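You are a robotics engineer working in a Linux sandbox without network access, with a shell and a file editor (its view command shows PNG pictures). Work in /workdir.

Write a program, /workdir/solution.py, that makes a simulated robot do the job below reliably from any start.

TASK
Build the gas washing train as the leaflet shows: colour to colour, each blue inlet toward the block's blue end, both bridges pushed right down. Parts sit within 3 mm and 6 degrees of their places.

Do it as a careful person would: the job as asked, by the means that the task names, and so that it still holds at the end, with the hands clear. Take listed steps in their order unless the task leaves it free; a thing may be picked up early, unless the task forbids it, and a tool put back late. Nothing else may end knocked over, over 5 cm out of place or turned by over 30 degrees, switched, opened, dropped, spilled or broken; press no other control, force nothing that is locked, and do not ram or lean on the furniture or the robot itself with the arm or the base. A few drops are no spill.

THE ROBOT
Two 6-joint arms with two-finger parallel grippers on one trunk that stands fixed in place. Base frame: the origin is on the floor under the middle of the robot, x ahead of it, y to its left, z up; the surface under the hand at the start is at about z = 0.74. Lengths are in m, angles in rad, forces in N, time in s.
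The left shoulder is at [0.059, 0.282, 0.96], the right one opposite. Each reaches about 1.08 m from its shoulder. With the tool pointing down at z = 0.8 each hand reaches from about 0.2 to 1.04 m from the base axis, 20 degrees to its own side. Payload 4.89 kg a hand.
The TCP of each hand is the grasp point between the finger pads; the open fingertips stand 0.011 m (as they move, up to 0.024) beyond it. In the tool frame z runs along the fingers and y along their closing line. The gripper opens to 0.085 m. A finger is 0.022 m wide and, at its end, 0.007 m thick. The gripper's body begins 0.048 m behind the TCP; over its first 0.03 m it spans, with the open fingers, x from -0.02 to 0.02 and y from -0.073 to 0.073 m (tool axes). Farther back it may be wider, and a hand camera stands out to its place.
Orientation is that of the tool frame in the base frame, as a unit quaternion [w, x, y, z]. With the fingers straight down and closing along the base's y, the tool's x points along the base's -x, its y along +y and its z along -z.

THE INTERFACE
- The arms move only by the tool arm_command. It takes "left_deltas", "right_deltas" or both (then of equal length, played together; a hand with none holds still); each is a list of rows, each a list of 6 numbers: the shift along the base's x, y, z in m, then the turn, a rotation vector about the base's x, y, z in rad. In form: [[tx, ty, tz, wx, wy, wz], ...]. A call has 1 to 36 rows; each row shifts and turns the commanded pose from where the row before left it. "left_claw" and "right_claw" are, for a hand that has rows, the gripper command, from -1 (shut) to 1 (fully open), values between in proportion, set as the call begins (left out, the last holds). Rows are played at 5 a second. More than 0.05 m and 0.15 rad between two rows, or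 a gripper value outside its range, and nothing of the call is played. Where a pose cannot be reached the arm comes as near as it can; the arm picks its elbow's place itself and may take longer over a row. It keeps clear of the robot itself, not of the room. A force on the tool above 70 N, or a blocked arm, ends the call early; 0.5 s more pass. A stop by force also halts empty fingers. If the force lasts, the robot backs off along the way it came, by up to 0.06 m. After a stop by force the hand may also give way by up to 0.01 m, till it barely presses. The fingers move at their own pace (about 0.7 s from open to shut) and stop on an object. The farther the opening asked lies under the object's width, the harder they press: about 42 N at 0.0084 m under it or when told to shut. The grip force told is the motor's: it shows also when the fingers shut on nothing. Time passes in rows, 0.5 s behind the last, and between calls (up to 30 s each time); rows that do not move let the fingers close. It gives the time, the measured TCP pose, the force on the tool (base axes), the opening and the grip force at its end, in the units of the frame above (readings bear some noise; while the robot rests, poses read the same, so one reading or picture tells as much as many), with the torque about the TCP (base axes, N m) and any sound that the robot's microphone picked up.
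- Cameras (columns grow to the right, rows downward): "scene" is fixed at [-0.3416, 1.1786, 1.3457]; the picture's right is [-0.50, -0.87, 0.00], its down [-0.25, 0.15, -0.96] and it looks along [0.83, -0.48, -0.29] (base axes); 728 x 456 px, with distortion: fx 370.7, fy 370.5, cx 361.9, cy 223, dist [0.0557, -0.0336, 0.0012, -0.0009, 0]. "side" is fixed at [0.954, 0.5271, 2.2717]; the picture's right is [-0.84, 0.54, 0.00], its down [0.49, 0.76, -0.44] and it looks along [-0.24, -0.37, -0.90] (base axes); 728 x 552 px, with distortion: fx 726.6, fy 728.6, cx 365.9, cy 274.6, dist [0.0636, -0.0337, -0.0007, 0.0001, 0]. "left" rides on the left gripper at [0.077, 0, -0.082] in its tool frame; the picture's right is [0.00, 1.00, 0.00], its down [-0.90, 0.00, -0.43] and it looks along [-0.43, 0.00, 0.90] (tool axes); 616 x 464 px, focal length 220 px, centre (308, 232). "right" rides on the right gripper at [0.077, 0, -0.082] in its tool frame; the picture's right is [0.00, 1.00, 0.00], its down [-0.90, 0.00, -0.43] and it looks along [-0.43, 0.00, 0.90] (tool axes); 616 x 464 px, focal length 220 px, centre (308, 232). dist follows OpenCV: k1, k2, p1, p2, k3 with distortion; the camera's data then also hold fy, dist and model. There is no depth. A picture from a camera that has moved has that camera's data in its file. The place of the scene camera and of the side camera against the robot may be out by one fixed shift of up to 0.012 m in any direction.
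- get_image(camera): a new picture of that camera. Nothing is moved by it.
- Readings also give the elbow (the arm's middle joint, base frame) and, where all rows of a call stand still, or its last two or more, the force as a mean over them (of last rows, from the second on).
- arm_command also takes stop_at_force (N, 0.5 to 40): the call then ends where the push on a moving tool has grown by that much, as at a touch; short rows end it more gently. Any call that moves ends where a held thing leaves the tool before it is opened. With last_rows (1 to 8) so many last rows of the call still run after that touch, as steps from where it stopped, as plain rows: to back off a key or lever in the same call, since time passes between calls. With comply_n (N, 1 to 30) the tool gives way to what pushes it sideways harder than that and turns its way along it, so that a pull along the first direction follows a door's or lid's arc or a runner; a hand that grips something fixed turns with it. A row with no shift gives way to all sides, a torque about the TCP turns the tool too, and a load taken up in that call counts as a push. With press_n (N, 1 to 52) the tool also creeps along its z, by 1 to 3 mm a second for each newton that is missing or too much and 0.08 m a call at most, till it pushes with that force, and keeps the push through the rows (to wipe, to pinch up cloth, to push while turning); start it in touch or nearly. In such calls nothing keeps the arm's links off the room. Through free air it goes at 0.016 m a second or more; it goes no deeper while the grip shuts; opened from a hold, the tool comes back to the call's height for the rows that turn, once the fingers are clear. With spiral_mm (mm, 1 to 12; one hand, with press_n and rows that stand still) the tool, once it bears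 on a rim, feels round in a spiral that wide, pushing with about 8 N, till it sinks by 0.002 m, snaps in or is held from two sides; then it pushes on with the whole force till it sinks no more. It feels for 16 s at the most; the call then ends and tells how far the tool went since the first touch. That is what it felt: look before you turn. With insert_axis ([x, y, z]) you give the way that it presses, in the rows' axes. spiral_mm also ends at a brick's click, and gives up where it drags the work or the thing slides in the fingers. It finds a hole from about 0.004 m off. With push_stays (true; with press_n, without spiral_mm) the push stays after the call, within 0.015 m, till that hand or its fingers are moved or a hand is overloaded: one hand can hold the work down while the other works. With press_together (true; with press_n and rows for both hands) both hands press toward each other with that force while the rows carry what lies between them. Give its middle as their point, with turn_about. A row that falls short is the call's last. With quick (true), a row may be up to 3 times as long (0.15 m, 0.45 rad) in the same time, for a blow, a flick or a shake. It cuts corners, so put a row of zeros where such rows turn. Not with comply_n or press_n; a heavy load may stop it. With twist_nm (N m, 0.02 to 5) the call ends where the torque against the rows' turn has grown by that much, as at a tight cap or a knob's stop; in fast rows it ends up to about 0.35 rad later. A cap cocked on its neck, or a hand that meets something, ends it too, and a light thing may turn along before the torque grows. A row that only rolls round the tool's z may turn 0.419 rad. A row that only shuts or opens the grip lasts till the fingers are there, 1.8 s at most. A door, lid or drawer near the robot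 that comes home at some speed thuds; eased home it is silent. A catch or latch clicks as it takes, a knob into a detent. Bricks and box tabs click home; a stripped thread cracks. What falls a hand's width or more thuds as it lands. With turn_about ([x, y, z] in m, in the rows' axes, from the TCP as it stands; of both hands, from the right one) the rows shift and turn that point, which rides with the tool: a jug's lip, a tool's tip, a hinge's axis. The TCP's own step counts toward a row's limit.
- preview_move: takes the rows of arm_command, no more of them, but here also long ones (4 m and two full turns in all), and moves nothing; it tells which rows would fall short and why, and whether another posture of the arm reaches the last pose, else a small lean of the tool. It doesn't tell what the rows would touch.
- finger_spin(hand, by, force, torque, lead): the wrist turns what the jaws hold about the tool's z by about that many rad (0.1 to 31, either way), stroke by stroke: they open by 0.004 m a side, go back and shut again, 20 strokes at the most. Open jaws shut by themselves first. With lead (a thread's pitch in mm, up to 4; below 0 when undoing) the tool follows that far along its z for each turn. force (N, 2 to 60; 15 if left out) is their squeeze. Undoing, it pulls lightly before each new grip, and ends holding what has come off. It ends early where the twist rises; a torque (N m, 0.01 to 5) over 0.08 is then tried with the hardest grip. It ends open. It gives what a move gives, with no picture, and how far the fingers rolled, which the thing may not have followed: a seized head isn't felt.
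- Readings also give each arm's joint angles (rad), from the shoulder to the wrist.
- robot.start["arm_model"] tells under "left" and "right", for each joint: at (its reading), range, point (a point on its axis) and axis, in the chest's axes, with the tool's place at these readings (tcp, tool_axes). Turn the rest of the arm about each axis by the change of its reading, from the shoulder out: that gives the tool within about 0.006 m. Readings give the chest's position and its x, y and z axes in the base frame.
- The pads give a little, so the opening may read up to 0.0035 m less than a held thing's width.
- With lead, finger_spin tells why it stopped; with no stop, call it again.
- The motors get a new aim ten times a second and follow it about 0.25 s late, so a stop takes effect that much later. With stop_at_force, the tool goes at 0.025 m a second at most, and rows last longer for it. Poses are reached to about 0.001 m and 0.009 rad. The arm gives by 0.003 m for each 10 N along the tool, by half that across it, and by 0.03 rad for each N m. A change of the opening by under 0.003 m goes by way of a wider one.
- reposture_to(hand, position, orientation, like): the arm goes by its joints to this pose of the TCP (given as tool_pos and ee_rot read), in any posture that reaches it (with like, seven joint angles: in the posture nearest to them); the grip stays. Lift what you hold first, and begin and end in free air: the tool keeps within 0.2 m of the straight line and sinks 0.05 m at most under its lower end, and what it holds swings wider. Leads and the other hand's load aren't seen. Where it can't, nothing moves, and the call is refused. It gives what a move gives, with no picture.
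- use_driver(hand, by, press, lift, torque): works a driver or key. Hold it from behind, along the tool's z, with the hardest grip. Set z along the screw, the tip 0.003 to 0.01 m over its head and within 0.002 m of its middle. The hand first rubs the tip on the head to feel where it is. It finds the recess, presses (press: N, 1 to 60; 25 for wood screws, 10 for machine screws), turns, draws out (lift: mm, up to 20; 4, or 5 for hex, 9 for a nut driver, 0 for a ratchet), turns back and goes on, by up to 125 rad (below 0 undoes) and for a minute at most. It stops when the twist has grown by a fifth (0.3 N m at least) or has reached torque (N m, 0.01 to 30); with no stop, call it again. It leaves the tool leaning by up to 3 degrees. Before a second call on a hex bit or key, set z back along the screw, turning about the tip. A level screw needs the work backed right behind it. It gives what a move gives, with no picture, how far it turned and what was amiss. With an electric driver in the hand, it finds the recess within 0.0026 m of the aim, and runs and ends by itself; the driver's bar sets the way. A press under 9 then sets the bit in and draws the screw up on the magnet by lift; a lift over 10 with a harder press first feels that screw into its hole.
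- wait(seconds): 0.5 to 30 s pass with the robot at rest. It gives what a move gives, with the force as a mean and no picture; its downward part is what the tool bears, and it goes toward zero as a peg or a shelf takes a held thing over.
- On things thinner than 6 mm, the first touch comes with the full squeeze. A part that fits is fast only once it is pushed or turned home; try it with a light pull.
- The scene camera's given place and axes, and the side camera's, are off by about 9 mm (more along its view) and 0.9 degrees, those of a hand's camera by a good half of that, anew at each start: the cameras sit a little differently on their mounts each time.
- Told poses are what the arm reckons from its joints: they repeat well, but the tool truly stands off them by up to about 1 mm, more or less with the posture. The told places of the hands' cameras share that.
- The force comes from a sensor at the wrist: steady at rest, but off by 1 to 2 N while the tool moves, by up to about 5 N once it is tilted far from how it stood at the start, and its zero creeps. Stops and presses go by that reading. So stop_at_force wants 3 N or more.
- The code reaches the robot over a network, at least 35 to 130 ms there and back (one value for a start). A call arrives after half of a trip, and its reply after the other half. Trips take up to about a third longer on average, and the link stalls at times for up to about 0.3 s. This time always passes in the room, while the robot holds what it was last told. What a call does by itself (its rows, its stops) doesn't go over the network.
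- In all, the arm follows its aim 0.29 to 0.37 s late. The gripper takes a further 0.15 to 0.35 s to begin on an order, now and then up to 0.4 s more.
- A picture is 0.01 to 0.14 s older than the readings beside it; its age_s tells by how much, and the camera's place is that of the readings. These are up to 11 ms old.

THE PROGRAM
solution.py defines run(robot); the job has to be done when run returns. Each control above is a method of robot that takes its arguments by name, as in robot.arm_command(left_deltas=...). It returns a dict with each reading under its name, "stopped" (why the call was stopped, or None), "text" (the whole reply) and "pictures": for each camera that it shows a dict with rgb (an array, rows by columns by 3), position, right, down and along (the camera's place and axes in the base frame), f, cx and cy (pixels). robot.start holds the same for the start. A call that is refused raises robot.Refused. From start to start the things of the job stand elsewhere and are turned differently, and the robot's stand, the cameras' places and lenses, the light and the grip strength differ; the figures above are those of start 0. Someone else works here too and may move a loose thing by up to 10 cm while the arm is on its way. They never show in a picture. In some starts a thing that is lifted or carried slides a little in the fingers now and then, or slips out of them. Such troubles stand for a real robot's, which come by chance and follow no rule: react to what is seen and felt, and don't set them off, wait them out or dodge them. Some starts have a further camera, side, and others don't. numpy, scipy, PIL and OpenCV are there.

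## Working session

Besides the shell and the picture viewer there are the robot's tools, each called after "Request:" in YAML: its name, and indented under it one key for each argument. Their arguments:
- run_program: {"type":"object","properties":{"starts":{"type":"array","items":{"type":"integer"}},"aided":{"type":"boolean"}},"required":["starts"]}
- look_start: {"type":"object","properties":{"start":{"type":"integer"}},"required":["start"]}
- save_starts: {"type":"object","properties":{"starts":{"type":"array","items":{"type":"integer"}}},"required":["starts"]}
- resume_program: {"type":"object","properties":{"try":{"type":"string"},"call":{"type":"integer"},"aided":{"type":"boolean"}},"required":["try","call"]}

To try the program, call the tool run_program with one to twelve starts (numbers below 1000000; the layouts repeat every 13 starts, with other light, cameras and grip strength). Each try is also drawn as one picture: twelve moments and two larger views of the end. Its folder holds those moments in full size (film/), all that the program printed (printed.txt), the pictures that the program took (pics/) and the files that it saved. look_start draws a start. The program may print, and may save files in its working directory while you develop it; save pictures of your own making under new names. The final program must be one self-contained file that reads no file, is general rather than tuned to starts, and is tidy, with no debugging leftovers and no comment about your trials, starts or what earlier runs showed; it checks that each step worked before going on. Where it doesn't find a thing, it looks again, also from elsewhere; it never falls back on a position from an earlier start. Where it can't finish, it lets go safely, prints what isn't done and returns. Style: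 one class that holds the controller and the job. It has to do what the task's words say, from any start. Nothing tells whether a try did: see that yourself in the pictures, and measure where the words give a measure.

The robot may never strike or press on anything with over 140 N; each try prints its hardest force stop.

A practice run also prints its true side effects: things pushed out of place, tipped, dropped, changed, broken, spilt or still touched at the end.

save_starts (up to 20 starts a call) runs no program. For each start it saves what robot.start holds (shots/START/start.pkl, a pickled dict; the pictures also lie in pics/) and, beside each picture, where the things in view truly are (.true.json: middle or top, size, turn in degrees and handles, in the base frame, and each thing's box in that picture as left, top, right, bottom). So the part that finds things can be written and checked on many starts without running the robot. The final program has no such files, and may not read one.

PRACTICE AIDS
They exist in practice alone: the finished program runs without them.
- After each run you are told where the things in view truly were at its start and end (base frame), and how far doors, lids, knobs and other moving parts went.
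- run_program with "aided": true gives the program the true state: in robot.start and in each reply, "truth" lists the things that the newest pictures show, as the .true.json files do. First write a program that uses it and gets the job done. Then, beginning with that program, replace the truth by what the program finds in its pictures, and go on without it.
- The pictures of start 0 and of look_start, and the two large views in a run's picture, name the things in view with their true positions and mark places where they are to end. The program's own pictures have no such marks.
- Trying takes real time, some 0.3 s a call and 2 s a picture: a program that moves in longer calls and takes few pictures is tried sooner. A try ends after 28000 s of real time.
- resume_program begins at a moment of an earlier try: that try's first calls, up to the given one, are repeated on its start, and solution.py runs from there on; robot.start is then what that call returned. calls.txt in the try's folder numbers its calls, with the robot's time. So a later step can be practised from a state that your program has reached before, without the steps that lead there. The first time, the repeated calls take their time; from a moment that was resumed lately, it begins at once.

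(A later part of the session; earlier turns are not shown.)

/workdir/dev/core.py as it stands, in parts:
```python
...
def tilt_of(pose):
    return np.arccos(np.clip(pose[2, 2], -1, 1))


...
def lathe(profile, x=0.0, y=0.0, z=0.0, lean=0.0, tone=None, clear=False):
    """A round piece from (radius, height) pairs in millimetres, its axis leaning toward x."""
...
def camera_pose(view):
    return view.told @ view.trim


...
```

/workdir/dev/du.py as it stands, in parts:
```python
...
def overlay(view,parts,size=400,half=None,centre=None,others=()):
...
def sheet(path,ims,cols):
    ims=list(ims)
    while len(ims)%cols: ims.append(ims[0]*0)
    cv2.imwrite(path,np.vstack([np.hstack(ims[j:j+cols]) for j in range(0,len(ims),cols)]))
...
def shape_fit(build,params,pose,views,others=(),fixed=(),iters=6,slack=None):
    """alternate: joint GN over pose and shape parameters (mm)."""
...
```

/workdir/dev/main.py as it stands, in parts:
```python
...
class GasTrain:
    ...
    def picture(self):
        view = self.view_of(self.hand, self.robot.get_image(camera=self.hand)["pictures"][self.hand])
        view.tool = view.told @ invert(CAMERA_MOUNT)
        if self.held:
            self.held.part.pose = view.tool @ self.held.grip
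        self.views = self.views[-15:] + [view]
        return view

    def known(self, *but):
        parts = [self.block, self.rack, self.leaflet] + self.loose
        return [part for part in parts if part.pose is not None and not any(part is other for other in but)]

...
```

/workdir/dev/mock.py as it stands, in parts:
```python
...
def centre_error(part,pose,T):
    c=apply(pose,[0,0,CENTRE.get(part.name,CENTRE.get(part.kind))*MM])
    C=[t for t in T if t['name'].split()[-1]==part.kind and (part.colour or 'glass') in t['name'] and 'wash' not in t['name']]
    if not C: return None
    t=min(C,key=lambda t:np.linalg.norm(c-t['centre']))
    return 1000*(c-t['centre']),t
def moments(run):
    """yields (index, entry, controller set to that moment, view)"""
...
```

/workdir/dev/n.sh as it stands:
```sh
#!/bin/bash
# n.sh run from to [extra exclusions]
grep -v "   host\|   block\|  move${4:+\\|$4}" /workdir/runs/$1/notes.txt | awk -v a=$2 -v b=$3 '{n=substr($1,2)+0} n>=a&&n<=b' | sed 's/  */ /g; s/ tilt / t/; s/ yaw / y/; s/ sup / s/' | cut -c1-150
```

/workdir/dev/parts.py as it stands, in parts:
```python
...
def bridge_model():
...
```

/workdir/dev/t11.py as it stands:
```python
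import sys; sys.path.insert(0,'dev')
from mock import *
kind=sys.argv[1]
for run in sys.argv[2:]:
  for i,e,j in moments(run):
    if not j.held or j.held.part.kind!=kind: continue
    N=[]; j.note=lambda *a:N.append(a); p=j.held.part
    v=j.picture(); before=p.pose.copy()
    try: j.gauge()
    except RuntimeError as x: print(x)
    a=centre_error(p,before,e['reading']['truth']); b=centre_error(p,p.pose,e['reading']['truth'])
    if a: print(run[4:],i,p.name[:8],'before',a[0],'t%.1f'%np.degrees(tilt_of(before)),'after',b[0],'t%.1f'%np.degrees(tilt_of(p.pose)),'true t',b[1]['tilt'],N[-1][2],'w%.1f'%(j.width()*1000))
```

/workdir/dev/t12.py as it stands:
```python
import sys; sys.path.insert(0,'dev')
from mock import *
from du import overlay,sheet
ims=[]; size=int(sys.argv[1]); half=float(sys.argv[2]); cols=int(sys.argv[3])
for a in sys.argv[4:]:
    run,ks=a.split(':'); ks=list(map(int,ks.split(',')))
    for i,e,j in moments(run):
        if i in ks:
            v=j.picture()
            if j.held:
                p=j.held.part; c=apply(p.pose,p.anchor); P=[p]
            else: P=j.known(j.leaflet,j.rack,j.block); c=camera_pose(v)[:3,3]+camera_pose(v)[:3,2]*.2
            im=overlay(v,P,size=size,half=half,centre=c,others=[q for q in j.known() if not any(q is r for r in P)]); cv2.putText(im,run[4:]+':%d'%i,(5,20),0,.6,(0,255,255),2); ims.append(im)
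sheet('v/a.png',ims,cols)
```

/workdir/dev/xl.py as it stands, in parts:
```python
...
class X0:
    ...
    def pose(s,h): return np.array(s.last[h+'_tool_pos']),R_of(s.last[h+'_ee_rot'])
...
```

View /workdir/v/a.png

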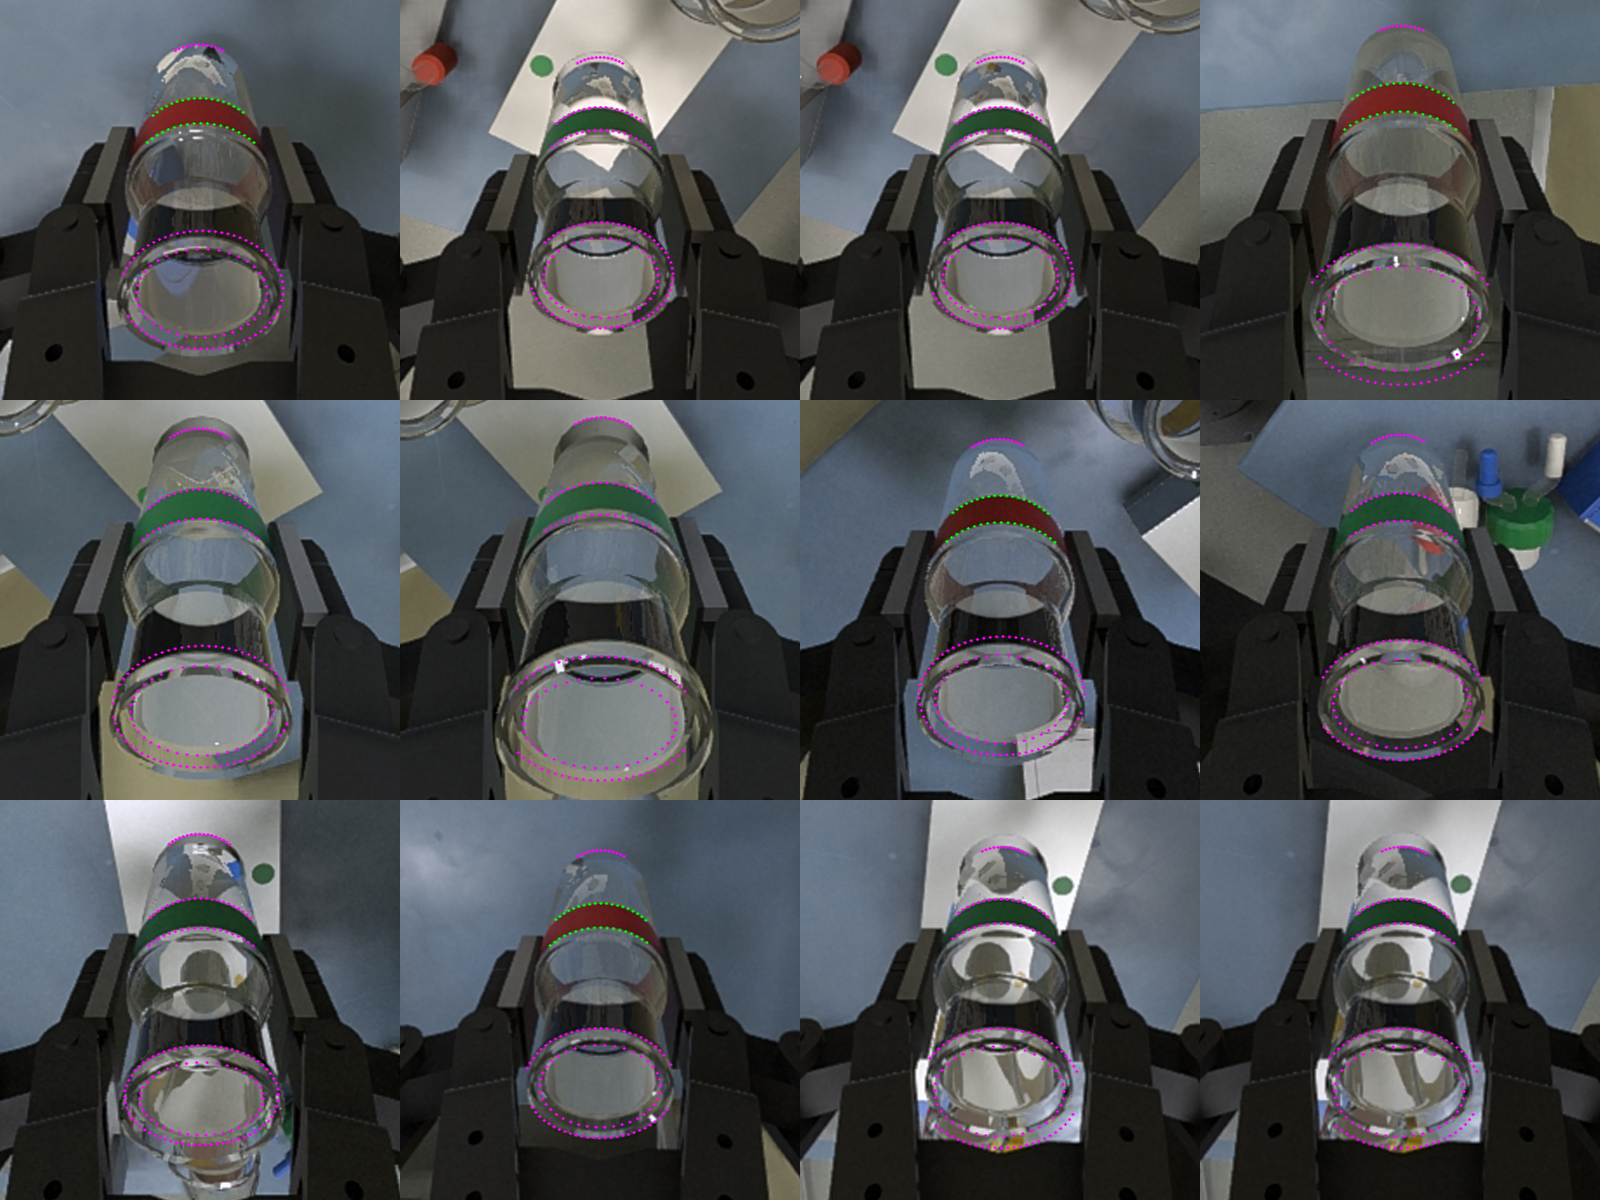

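```bash
cd /workdir; python3 dev/t11.py head 011_start7 011_start12 011_start0 | sed 's/  */ /g'; python3 dev/t11.py bridge 011_start7 011_start12 011_start0 | sed 's/  */ /g'
```

```text
start7 46 red head before [ 0.8 -0.1 2. ] t2.1 after [ 0.2 -0.8 0.5] t0.9 true t 0 0.55 0.71 w33.6
start7 47 red head before [1.2 0.8 0.6] t0.4 after [1.3 0.7 0.6] t0.4 true t 1 0.68 0.75 w33.6
start7 48 red head before [0.9 1.4 0.6] t0.4 after [1. 1.3 0.5] t0.3 true t 1 0.73 0.77 w33.6
start7 49 red head before [1.9 0.9 0.4] t0.3 after [1.8 0.9 0.4] t0.3 true t 1 0.70 0.71 w33.6
start7 55 yellow h before [-0.5 0.5 0.3] t85.8 after [-0.8 -1.4 -0.8] t84.6 true t 85 0.38 0.87 w33.6
start7 56 yellow h before [-1.4 0.8 1. ] t0.2 after [-1.4 1. 1. ] t0.2 true t 0 0.65 0.65 w33.6
start7 57 yellow h before [-0.9 0.7 2. ] t0.2 after [-0.9 0.7 2. ] t0.2 true t 0 0.64 0.64 w33.6
start7 61 yellow h before [-0.4 0.8 2.2] t0.2 after [ 0.6 -1.6 -0.2] t1.8 true t 1 0.59 0.74 w33.6
start7 62 yellow h before [ 1.5 -2.2 -0.6] t0.2 after [ 1.4 -2.2 -0.6] t0.2 true t 2 0.79 0.77 w33.6
start7 68 green he before [ 0.3 -1. 1.7] t0.6 after [ 1. -1.1 1.7] t0.7 true t 0 0.59 0.66 w33.2
start7 69 green he before [-0.2 1.3 1.5] t0.1 after [-1.2 0.3 -0.9] t0.7 true t 1 0.64 0.77 w33.2
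start7 70 green he before [-1.2 -0.2 -0.3] t0.1 after [-1.2 -0.2 -0.3] t0.1 true t 0 0.79 0.79 w33.2
start7 71 green he before [-1.1 -0.1 -0.4] t0.1 after [-1.2 -0. -0.4] t0.1 true t 0 0.79 0.79 w33.2
start12 32 red head before [0.9 1.5 0.4] t82.4 after [-0.8 1.5 0.9] t82.1 true t 82 0.46 0.86 w7.5
start12 33 red head before [0.4 0.5 0.9] t89.9 after [0.3 0.5 0.9] t89.9 true t 90 0.91 0.91 w7.5
start12 39 red head before [-0.5 0.9 -0.3] t82.0 after [-0.1 0.7 -0.3] t82.1 true t 82 0.89 0.89 w32.8
start12 40 red head before [-0.7 -0. 1.3] t0.3 after [-0.9 -0.1 1.4] t0.3 true t 1 0.80 0.85 w32.8
start12 41 red head before [-1.4 0. 1.1] t0.3 after [-1.4 -0. 1.1] t0.4 true t 1 0.78 0.85 w32.8
start12 42 red head before [-0.8 -0.7 0.6] t0.2 after [-0.8 -0.7 0.6] t0.2 true t 1 0.86 0.85 w32.8
start12 43 red head before [-1.6 0.1 0.5] t0.2 after [-1.6 0. 0.5] t0.2 true t 1 0.85 0.86 w32.8
start12 49 yellow h before [-1.2 1. 0.1] t15.0 after [-0.8 1.3 0.1] t15.0 true t 16 0.80 0.82 w33.3
start12 50 yellow h before [-0.5 -0.6 5.4] t0.1 after [-0.5 -0.2 1.3] t0.4 true t 0 0.38 0.80 w32.8
start12 62 green he before [1. 0.9 2. ] t84.9 after [ 0.6 -0.2 0.2] t82.7 true t 83 0.63 0.84 w7.5
start12 63 green he before [-0.4 -0.8 0.3] t0.4 after [-0.3 -0.9 0.3] t0.4 true t 0 0.95 0.89 w7.5
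start12 64 green he before [ 0.5 -0.5 0.3] t0.4 after [ 0.6 -0.6 0.3] t0.4 true t 0 0.95 0.93 w7.5
start12 65 green he before [ 0.2 -1.4 0.3] t0.4 after [ 0.3 -1.5 0.3] t0.4 true t 0 0.86 0.87 w7.5
start0 32 red head before [0.8 0.6 2.9] t89.5 after [2.5 0.4 0.4] t90.0 true t 90 0.55 0.93 w7.6
start0 33 red head before [-0.9 1.3 0.4] t90.2 after [-0.9 1.4 0.4] t90.2 true t 90 0.91 0.91 w7.6
start0 39 red head before [0.4 0.3 1.1] t90.3 after [-0.7 1.5 -0.3] t89.9 true t 90 0.66 0.89 w33.6
start0 40 red head before [2.7 1.1 1.5] t0.3 after [1.6 1.3 1.6] t3.2 true t 3 0.60 0.85 w33.6
start0 41 red head before [1.6 1.2 2.3] t0.2 after [1.6 1.2 2.3] t0.2 true t 0 0.86 0.86 w33.6
start0 42 red head before [2. 1.5 1.6] t0.2 after [2. 1.5 1.6] t0.2 true t 0 0.83 0.83 w33.6
start0 43 red head before [2.2 1.4 1.8] t0.2 after [2.2 1.4 1.8] t0.2 true t 0 0.83 0.81 w33.6
start0 57 red head before [1.6 0.8 1.5] t0.1 after [1.8 0.8 1.6] t0.2 true t 0 0.71 0.76 w32.8
start0 63 yellow h before [1.2 1.3 2.2] t78.1 after [ 1.7 1.9 -0. ] t78.5 true t 79 0.78 0.89 w32.8
start0 64 yellow h before [1.8 1.8 2. ] t0.2 after [1.8 1.9 2. ] t0.2 true t 0 0.57 0.62 w32.8
start0 65 yellow h before [1.8 1.8 2.1] t0.2 after [1.9 1.8 2.1] t0.2 true t 0 0.58 0.59 w32.8
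start0 66 yellow h before [1.4 1.6 1.9] t0.2 after [1.5 1.6 1.9] t0.1 true t 0 0.58 0.63 w32.8
start0 67 yellow h before [2.1 2.1 1.6] t0.1 after [2.1 2.1 1.6] t0.1 true t 0 0.55 0.57 w32.8
start0 68 yellow h before [1.5 2.2 2.5] t0.1 after [1.6 2.2 2.5] t0.1 true t 0 0.54 0.57 w32.8
start0 72 yellow h before [1.3 0.2 3.4] t0.3 after [1.4 0.3 1.8] t0.7 true t 0 0.68 0.82 w33.2
start0 73 yellow h before [1.1 0.1 0.8] t0.2 after [1.1 0.1 0.8] t0.1 true t 1 0.79 0.81 w33.2
start0 79 green he before [1.5 1. 1.4] t80.9 after [1. 1.8 1.4] t80.8 true t 81 0.89 0.91 w7.6
start0 80 green he before [0.7 0.1 4.9] t82.3 after [-0.7 2.1 0.6] t78.7 true t 78 0.65 0.90 w7.6
start0 86 green he before [0.1 1.7 0.7] t79.8 after [ 0.7 -0.8 1. ] t81.2 true t 81 0.60 0.78 w33.2
start0 87 green he before [-2.2 -2.2 2.5] t0.0 after [ 0.8 0.2 -0.4] t5.0 true t 5 0.55 0.75 w32.8
start0 88 green he before [ 0.5 -0.2 -0.5] t0.3 after [ 0.5 -0.3 -0.6] t0.3 true t 0 0.79 0.77 w32.8
start0 89 green he before [ 0.7 -0.4 -0.4] t0.3 after [ 0.7 -0.4 -0.4] t0.3 true t 0 0.82 0.82 w32.8
start0 93 green he before [ 1.5 -1.3 3.4] t0.5 after [ 0.8 -0.4 2.2] t0.6 true t 0 0.64 0.80 w32.8
start0 94 green he before [ 1.4 -0.2 1.3] t0.4 after [ 1.4 -0.2 1.3] t0.4 true t 0 0.81 0.83 w32.8
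start7 77 bridge before [-0.2 -0.5 2. ] t0.2 after [-0.1 0.1 2.8] t2.8 true t 0 0.68 0.76 w8.8
start7 78 bridge before [-0.1 0.4 1.2] t0.6 after [0.4 0.2 2.7] t3.1 true t 1 0.67 0.81 w8.8
start7 79 bridge before [1.4 0.4 2.2] t0.4 after [ 1.2 -0. 3.5] t0.5 true t 3 0.87 0.96 w8.8
start7 85 bridge before [-0.5 0.2 0.9] t1.1 after [-0.2 0.6 0.9] t0.8 true t 3 0.64 0.69 w9.2
start7 86 bridge before [0.5 0.9 1.2] t0.2 after [1.3 0.7 1.2] t2.0 true t 0 0.64 0.67 w9.2
start7 87 bridge before [1.1 0.4 1.4] t0.3 after [1.2 0.4 1.4] t0.2 true t 2 0.72 0.77 w9.2
start7 88 bridge before [ 0.4 -0.2 2.6] t0.5 after [ 0.4 -0.3 3.1] t0.8 true t 2 0.75 0.90 w9.2
start7 89 bridge before [ 0.8 -0.5 3.1] t0.2 after [ 0.8 -0.5 3.2] t0.2 true t 3 0.82 0.83 w9.2
start7 90 bridge before [ 0.5 -0.8 3.1] t0.2 after [ 0.5 -0.8 3.2] t0.1 true t 3 0.86 0.91 w9.2
start7 123 bridge before [0.9 0.6 2.3] t0.4 after [ 0.8 -0. 3. ] t1.4 true t 2 0.65 0.80 w8.8
start7 124 bridge before [0.8 0.4 2.3] t0.4 after [0.9 0.3 2.3] t0.5 true t 2 0.94 0.94 w8.8
start7 128 bridge before [0.8 1.2 2.2] t0.1 after [ 1.1 -0.1 3. ] t4.0 true t 2 0.31 0.78 w8.8
start7 129 bridge before [1.3 0.1 3.4] t0.2 after [1.4 0. 3.4] t0.2 true t 2 0.85 0.86 w8.8
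start7 130 bridge before [1.4 0.6 2.7] t0.0 after [1.3 0. 3.4] t2.7 true t 2 0.60 0.89 w8.8
start7 131 bridge before [0.8 0.4 2.8] t0.2 after [ 0.7 -0.5 3.6] t2.2 true t 2 0.67 0.93 w8.8
start12 71 bridge before [-0.8 0.1 0.7] t0.2 after [-0.4 0.3 2.1] t2.0 true t 1 0.77 0.96 w8.8
start12 72 bridge before [0. 0.9 2.6] t0.4 after [0.1 0.9 2.6] t0.2 true t 2 0.86 0.91 w8.8
start12 73 bridge before [-0.8 0.3 2.6] t0.2 after [-0.9 0.3 2.6] t0.1 true t 2 0.85 0.89 w8.8
start12 74 bridge before [-0.7 0.9 2.6] t0.1 after [-0.7 0.9 2.7] t0.0 true t 2 0.89 0.93 w8.8
start12 75 bridge before [0. 0.3 2.3] t0.0 after [-0.1 0.3 2.4] t0.1 true t 2 0.90 0.92 w8.8
start12 76 bridge before [-0.7 0.4 2.2] t0.1 after [-0.7 0.4 2.2] t0.1 true t 2 0.91 0.91 w8.8
start12 77 bridge before [0.1 0.6 2.1] t0.1 after [0. 0.6 2.2] t0.2 true t 2 0.89 0.93 w8.8
start12 78 bridge before [-1. 0.2 2. ] t0.2 after [-1. 0.2 2.1] t0.2 true t 2 0.90 0.93 w8.8
start12 79 bridge before [-0.8 1. 1.9] t0.2 after [-0.8 1. 1.9] t0.3 true t 2 0.89 0.91 w8.8
start12 80 bridge before [-0.3 0.8 2.8] t0.3 after [-0.3 0.8 2.8] t0.3 true t 2 0.93 0.92 w8.8
start12 81 bridge before [-0.3 1.1 2.7] t0.3 after [-0.3 1.1 2.8] t0.4 true t 2 0.91 0.91 w8.8
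start12 82 bridge before [0.1 0.8 2.6] t0.4 after [0.1 0.8 2.6] t0.4 true t 2 0.91 0.93 w8.8
start12 83 bridge before [-0.3 0. 2.8] t0.4 after [-0.3 0. 2.8] t0.5 true t 2 0.91 0.93 w8.8
start12 84 bridge before [-0.2 0.8 2.4] t0.5 after [-0.2 0.8 2.5] t0.6 true t 2 0.91 0.90 w8.8
start12 85 bridge before [-1.1 0.8 2.3] t0.1 after [-1.1 0.8 2.3] t0.2 true t 2 0.90 0.93 w8.8
start12 86 bridge before [-1.1 0.1 2.2] t0.2 after [-1.1 0.1 2.3] t0.2 true t 2 0.93 0.92 w8.8
start12 87 bridge before [-0.2 0.2 3. ] t0.2 after [-0.2 0.2 3. ] t0.3 true t 2 0.91 0.91 w8.8
start12 88 bridge before [-1.3 0.7 3. ] t0.3 after [-1.3 0.7 3. ] t0.3 true t 2 0.93 0.93 w8.8
start12 89 bridge before [-1.3 0.7 3. ] t0.3 after [-1.3 0.7 3.1] t0.4 true t 2 0.90 0.90 w8.8
start12 90 bridge before [-1.1 0.2 3. ] t0.4 after [-1.1 0.2 3. ] t0.5 true t 2 0.93 0.93 w8.8
start12 91 bridge before [-0.7 0.9 2.6] t12.7 after [-0.7 0.9 2.7] t12.9 true t 12 0.96 0.98 w8.8
start12 92 bridge before [-0.3 -0.1 2.5] t10.1 after [-0.3 -0.1 2.5] t10.3 true t 10 0.72 0.75 w8.8
start12 93 bridge before [ 0.1 -0.4 2.7] t12.7 after [ 0.1 -0.4 2.7] t12.8 true t 12 0.95 0.95 w8.8
start12 94 bridge before [0.7 1.4 2.7] t10.2 after [0.7 1.3 2.7] t10.4 true t 10 0.82 0.88 w8.8
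start12 95 bridge before [0.2 0.5 2.6] t10.3 after [0.3 0.5 2.6] t10.5 true t 10 0.82 0.86 w8.8
start12 96 bridge before [ 1.1 -0.4 2.8] t10.3 after [ 1.1 -0.4 2.8] t10.4 true t 10 0.95 0.95 w8.8
start12 97 bridge before [ 0. -0.4 2.4] t10.3 after [ 0. -0.4 2.5] t10.5 true t 10 0.84 0.84 w8.8
start12 98 bridge before [-1.3 0.5 2.2] t10.1 after [-1.3 0.5 2.3] t10.3 true t 10 0.97 0.97 w8.8
start12 99 bridge before [-0.2 0.9 3.2] t0.4 after [-0.2 0.9 3.3] t0.3 true t 2 0.93 0.91 w8.8
start12 100 bridge before [-1.2 0.6 3.1] t0.2 after [-1.2 0.6 3.2] t0.2 true t 2 0.93 0.94 w8.8
start12 114 bridge before [-0.8 0.9 1.3] t2.3 after [-0.8 0.3 1.2] t1.2 true t 1 0.92 0.92 w8.8
start12 115 bridge before [-0.8 0.5 1.8] t0.4 after [-0.8 0.6 1.7] t0.4 true t 1 0.89 0.91 w8.8
start12 116 bridge before [-1.1 0.4 1.7] t0.4 after [-1.2 0.4 1.7] t0.5 true t 1 0.94 0.91 w8.8
start12 120 bridge before [-0.4 0.6 2.4] t0.2 after [-1.1 0.5 2.4] t1.4 true t 1 0.92 0.94 w8.8
start12 121 bridge before [-0.5 0.6 2.5] t0.1 after [-0.5 0.6 2.5] t0.2 true t 1 0.89 0.94 w8.8
start0 100 bridge before [2.4 0.2 2.8] t0.7 after [1.6 0.8 1.3] t0.5 true t 4 0.50 0.83 w9.2
start0 101 bridge before [-0.2 -0.7 0.8] t0.3 after [-0.2 -0.7 0.8] t0.3 true t 3 0.79 0.77 w9.2
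start0 102 bridge before [ 0.9 -0.7 1.6] t0.3 after [ 0.9 -0.7 1.6] t0.3 true t 3 0.80 0.78 w9.2
```

```bash
cd /workdir; python3 dev/t12.py 520 60 3 011_start12:71,72,74,91 011_start7:79 011_start0:102; dev/n.sh 011_start12 195 262 "found\|standing\|hover\|gauge" | cut -c1-100
```

```text
[196 p74 t482] error [ 0.4 0. 0.7 -0.6 0. -4.1]
[198 p74 t486] left 11.99
[200 p75 t487] error [-0.3 -0.4 1. -0.9 -0.3 -6.1]
[202 p76 t489] error [ 0.3 0.7 0.1 -1.3 0.9 -7.8]
[204 p77 t490] error [-0.5 -0.5 0.2 -1.7 2.1 -9.7]
[206 p78 t491] error [ 0.6 -0.2 0.3 -2. 3.5 -10.8]
[208 p78 t495] left 12.2
[210 p79 t497] error [ -0.7 -1.2 0.4 -1.7 4.3 -12.2]
[212 p80 t498] error [-0.1 0.1 0.5 -1.9 5.1 -5.4]
[213 p80 t501] left 12.89
[215 p81 t502] error [-0.2 2.2 0.6 -2.1 6.8 -6.1]
[217 p82 t504] error [ 0.5 0.3 0.7 -2.2 7.4 -6. ]
[219 p83 t505] error [-0.4 -0.1 0.5 -2.6 9. -4.4]
[221 p83 t509] left 12.59
[223 p84 t510] error [ 0.8 -1. 0.9 -2.9 10.2 -4.8]
[225 p85 t512] error [ 0.9 0.1 0. -0.2 2.9 -5. ]
[227 p86 t513] error [-0.2 -0.2 0.1 -0.6 3.5 -6.5]
[228 p86 t516] left 12.42
[230 p87 t517] error [-2.4 -0.4 0.3 -0.9 4.7 -7.5]
[232 p88 t518] error [-0.5 0.2 0.3 -1.5 5.7 -7.1]
[234 p89 t520] error [-0.5 0.2 0.3 -2. 6.7 -6.8]
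[236 p90 t521] error [ 0.4 0.6 0.3 -2.7 8.1 -5.8]
[238 p90 t525] left 13.45
[239 p90 t526] SETBACK the bridge does not go in
[257 p98 t560] DELIVER -7.026e-18 [ 390.1 -464.8 893.4] lean 0.1787
[259 p99 t572] error [-0.7 -0.9 -0.9 3.8 -2.4 1.3]
[261 p100 t573] error [-0.1 0.4 -0.8 2.9 -0.5 2.9]
```

View /workdir/v/a.png

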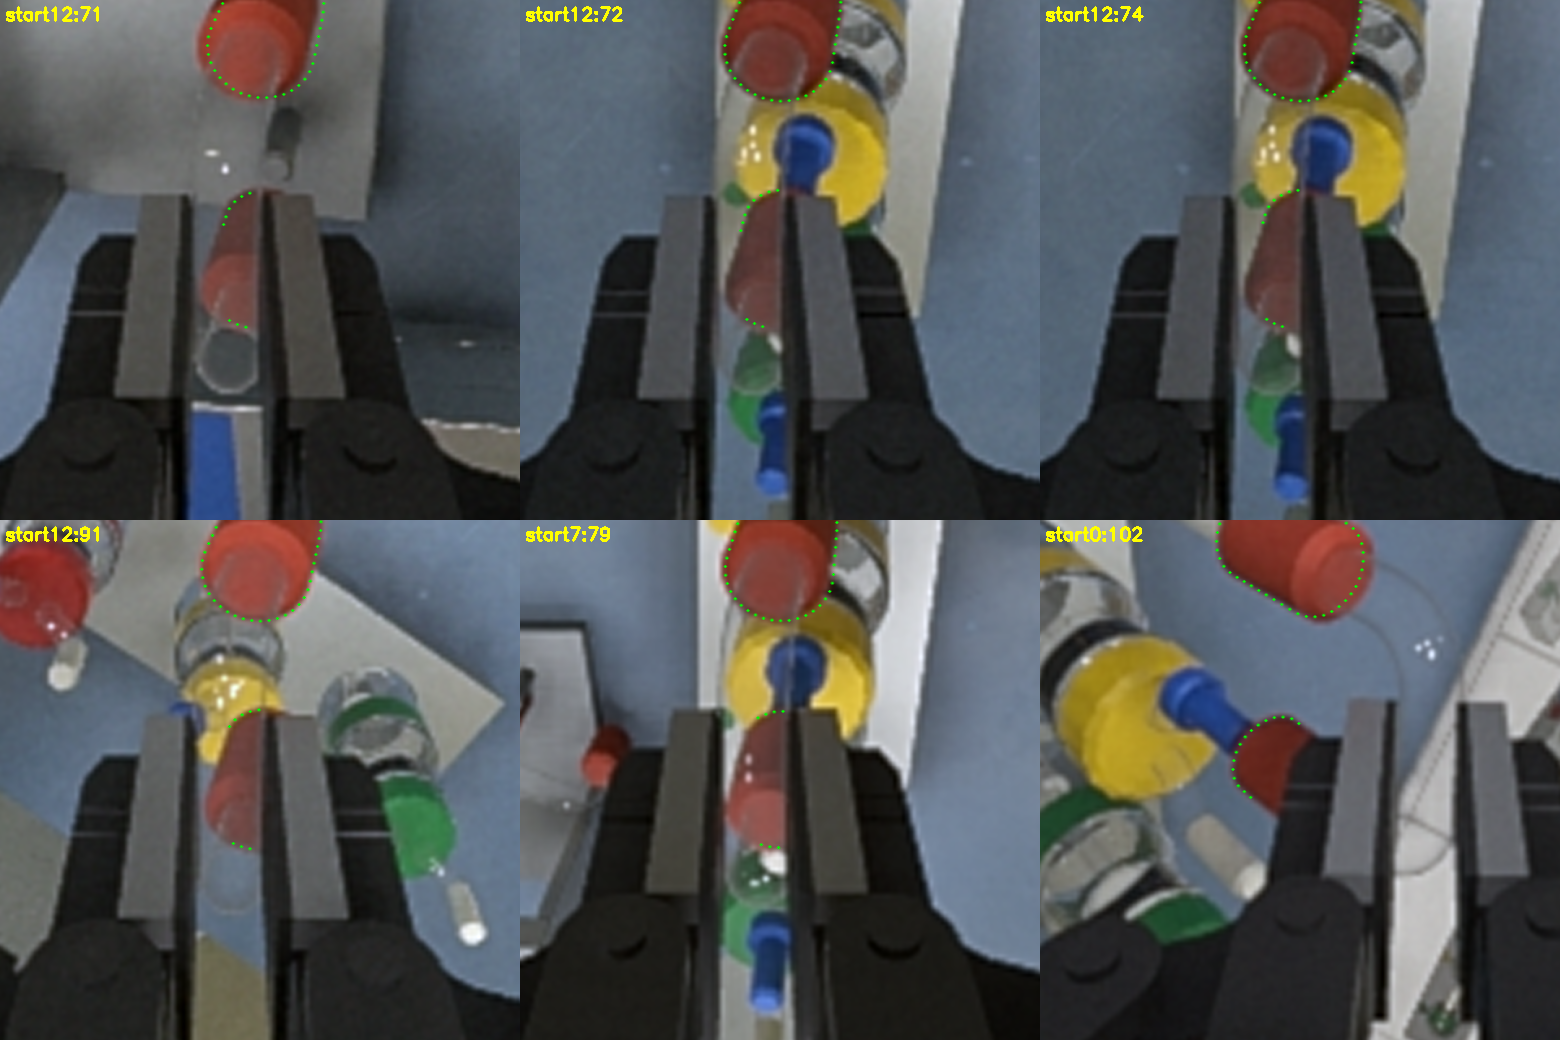

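```bash
cd /workdir; cat > dev/t15.py <<'E'
import sys; sys.path.insert(0,'dev')
from mock import *
from du import shape_fit,overlay,sheet
def build(q):
    p=bridge_model()
    p.solids[:2]=[lathe([(q['r']-q['cb'],0),(q['r'],1),(q['r'],q['h']),(q['rt'],q['top'])],x=s*q['x'],tone='red') for s in(-1,1)]
    return p
ims=[]
for run,ks,b in (('011_start7',(74,75,76),6),('011_start7',(82,83,84),7),('011_start7',(91,92,93,94,95),7),('011_start12',(68,69,70),6),('011_start12',(111,112,113),7),('011_start0',(97,98,99),6)):
    V=[]
    for i,e,j in moments(run):
        if i in ks: V.append(j.picture())
        if i==ks[-1]: break
    c=camera_pose(V[0]); p=min(j.bridges,key=lambda p:np.linalg.norm(np.cross(p.pose[:3,3]-c[:3,3],c[:3,2])))
    q,part=shape_fit(build,dict(r=7.55,cb=.3,h=17.5,rt=5.6,top=19.6,x=21),p.pose,V,j.known(p),fixed=('x',))
    print('   ',centre_error(p,part.pose,e['reading']['truth']) if centre_error(p,part.pose,e['reading']['truth']) is None else centre_error(p,part.pose,e['reading']['truth'])[0],np.degrees(tilt_of(part.pose)))
    ims+=[overlay(v,[part],size=400,others=j.known(p)) for v in V[:2]]
sheet('v/a.png',ims,4)
E
python3 dev/t15.py
```

```text
{'r': '7.68±0.09', 'cb': '0.12±0.19', 'h': '17.85±0.46', 'rt': '5.60±0.71', 'top': '19.60±0.71'} pos [ 0.6597 -0.4937  0.7539] sup 0.90
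    [-0.2999  0.3973  1.8898] 0.3537001950528604
{'r': '7.64±0.08', 'cb': '0.23±0.22', 'h': '18.94±0.47', 'rt': '5.60±0.71', 'top': '19.60±0.71'} pos [ 0.5236 -0.4808  0.7533] sup 0.93
    [0.2985 0.9005 1.2842] 1.8170358325362417
{'r': '7.50±0.07', 'cb': '-0.02±0.18', 'h': '18.47±0.35', 'rt': '5.57±0.71', 'top': '19.57±0.71'} pos [ 0.4236 -0.5309  0.8933] sup 0.65
    [ 2.1303 -0.7196  1.255 ] 3.763038775725588
{'r': '7.62±0.09', 'cb': '0.37±0.22', 'h': '19.67±0.45', 'rt': '5.60±0.71', 'top': '19.60±0.71'} pos [ 0.5042 -0.4008  0.7581] sup 0.98
    [-0.6111  0.786   0.1239] 1.5285041465365894
{'r': '7.71±0.08', 'cb': '0.03±0.16', 'h': '18.35±0.42', 'rt': '5.60±0.71', 'top': '19.60±0.71'} pos [ 0.5841 -0.4012  0.7589] sup 0.86
    [-0.877  -0.459   0.8489] 0.6566810244887835
{'r': '7.46±0.07', 'cb': '0.31±0.23', 'h': '18.91±0.41', 'rt': '5.59±0.71', 'top': '19.59±0.71'} pos [0.605  0.0873 0.7535] sup 0.98
    [1.0268 0.336  1.5486] 0.15082370664519365
```

View /workdir/v/a.png

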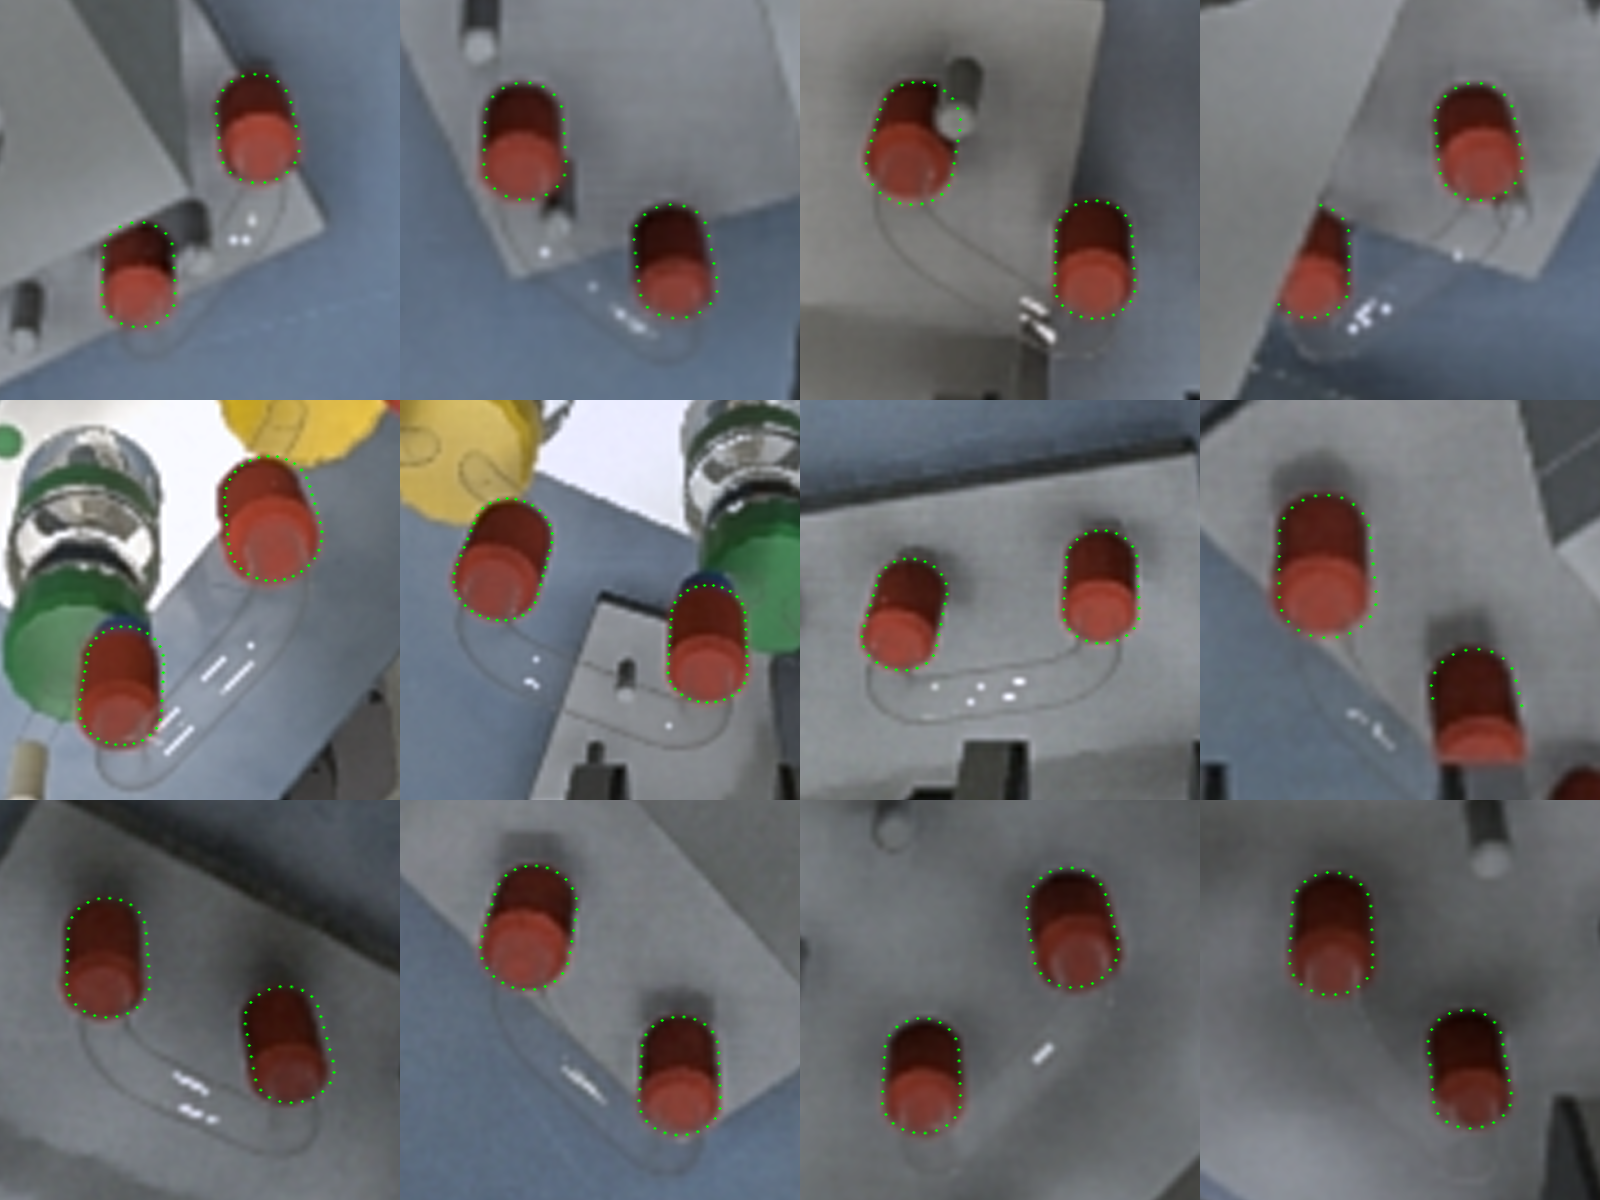

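```bash
cd /workdir; ls; ls dev; wc -l dev/*.py; ls runs
```

```text
dev
pics
runs
shots
sidecrop.py
solution.py
start0
v
__pycache__
build.py
core.py
devrun.py
du.py
kin.py
main.py
mock.py
models0.py
mont.py
n.sh
parts.py
search.py
space.py
t1.py
t10.py
t11.py
t12.py
t13.py
t14.py
t15.py
t2.py
t3.py
t4.py
t5.py
t6.py
t7.py
t8.py
t9.py
truth.py
xl.py
    36 dev/build.py
   303 dev/core.py
    43 dev/devrun.py
    82 dev/du.py
    63 dev/kin.py
   868 dev/main.py
    52 dev/mock.py
     7 dev/models0.py
    12 dev/mont.py
   104 dev/parts.py
   180 dev/search.py
   188 dev/space.py
    18 dev/t1.py
    16 dev/t10.py
    12 dev/t11.py
    14 dev/t12.py
    17 dev/t13.py
    28 dev/t14.py
    18 dev/t15.py
    10 dev/t2.py
    17 dev/t3.py
    27 dev/t4.py
    13 dev/t5.py
    23 dev/t6.py
    25 dev/t7.py
    16 dev/t8.py
    13 dev/t9.py
    10 dev/truth.py
    49 dev/xl.py
  2264 total
003_start4
004_start5
005_start17
006_start4
007_start0
007_start1
007_start10
007_start11
007_start2
007_start3
007_start4
007_start5
007_start6
007_start7
007_start8
007_start9
008_start7
009_start10
009_start7
010_start10
011_start0
011_start12
011_start2
011_start7
```

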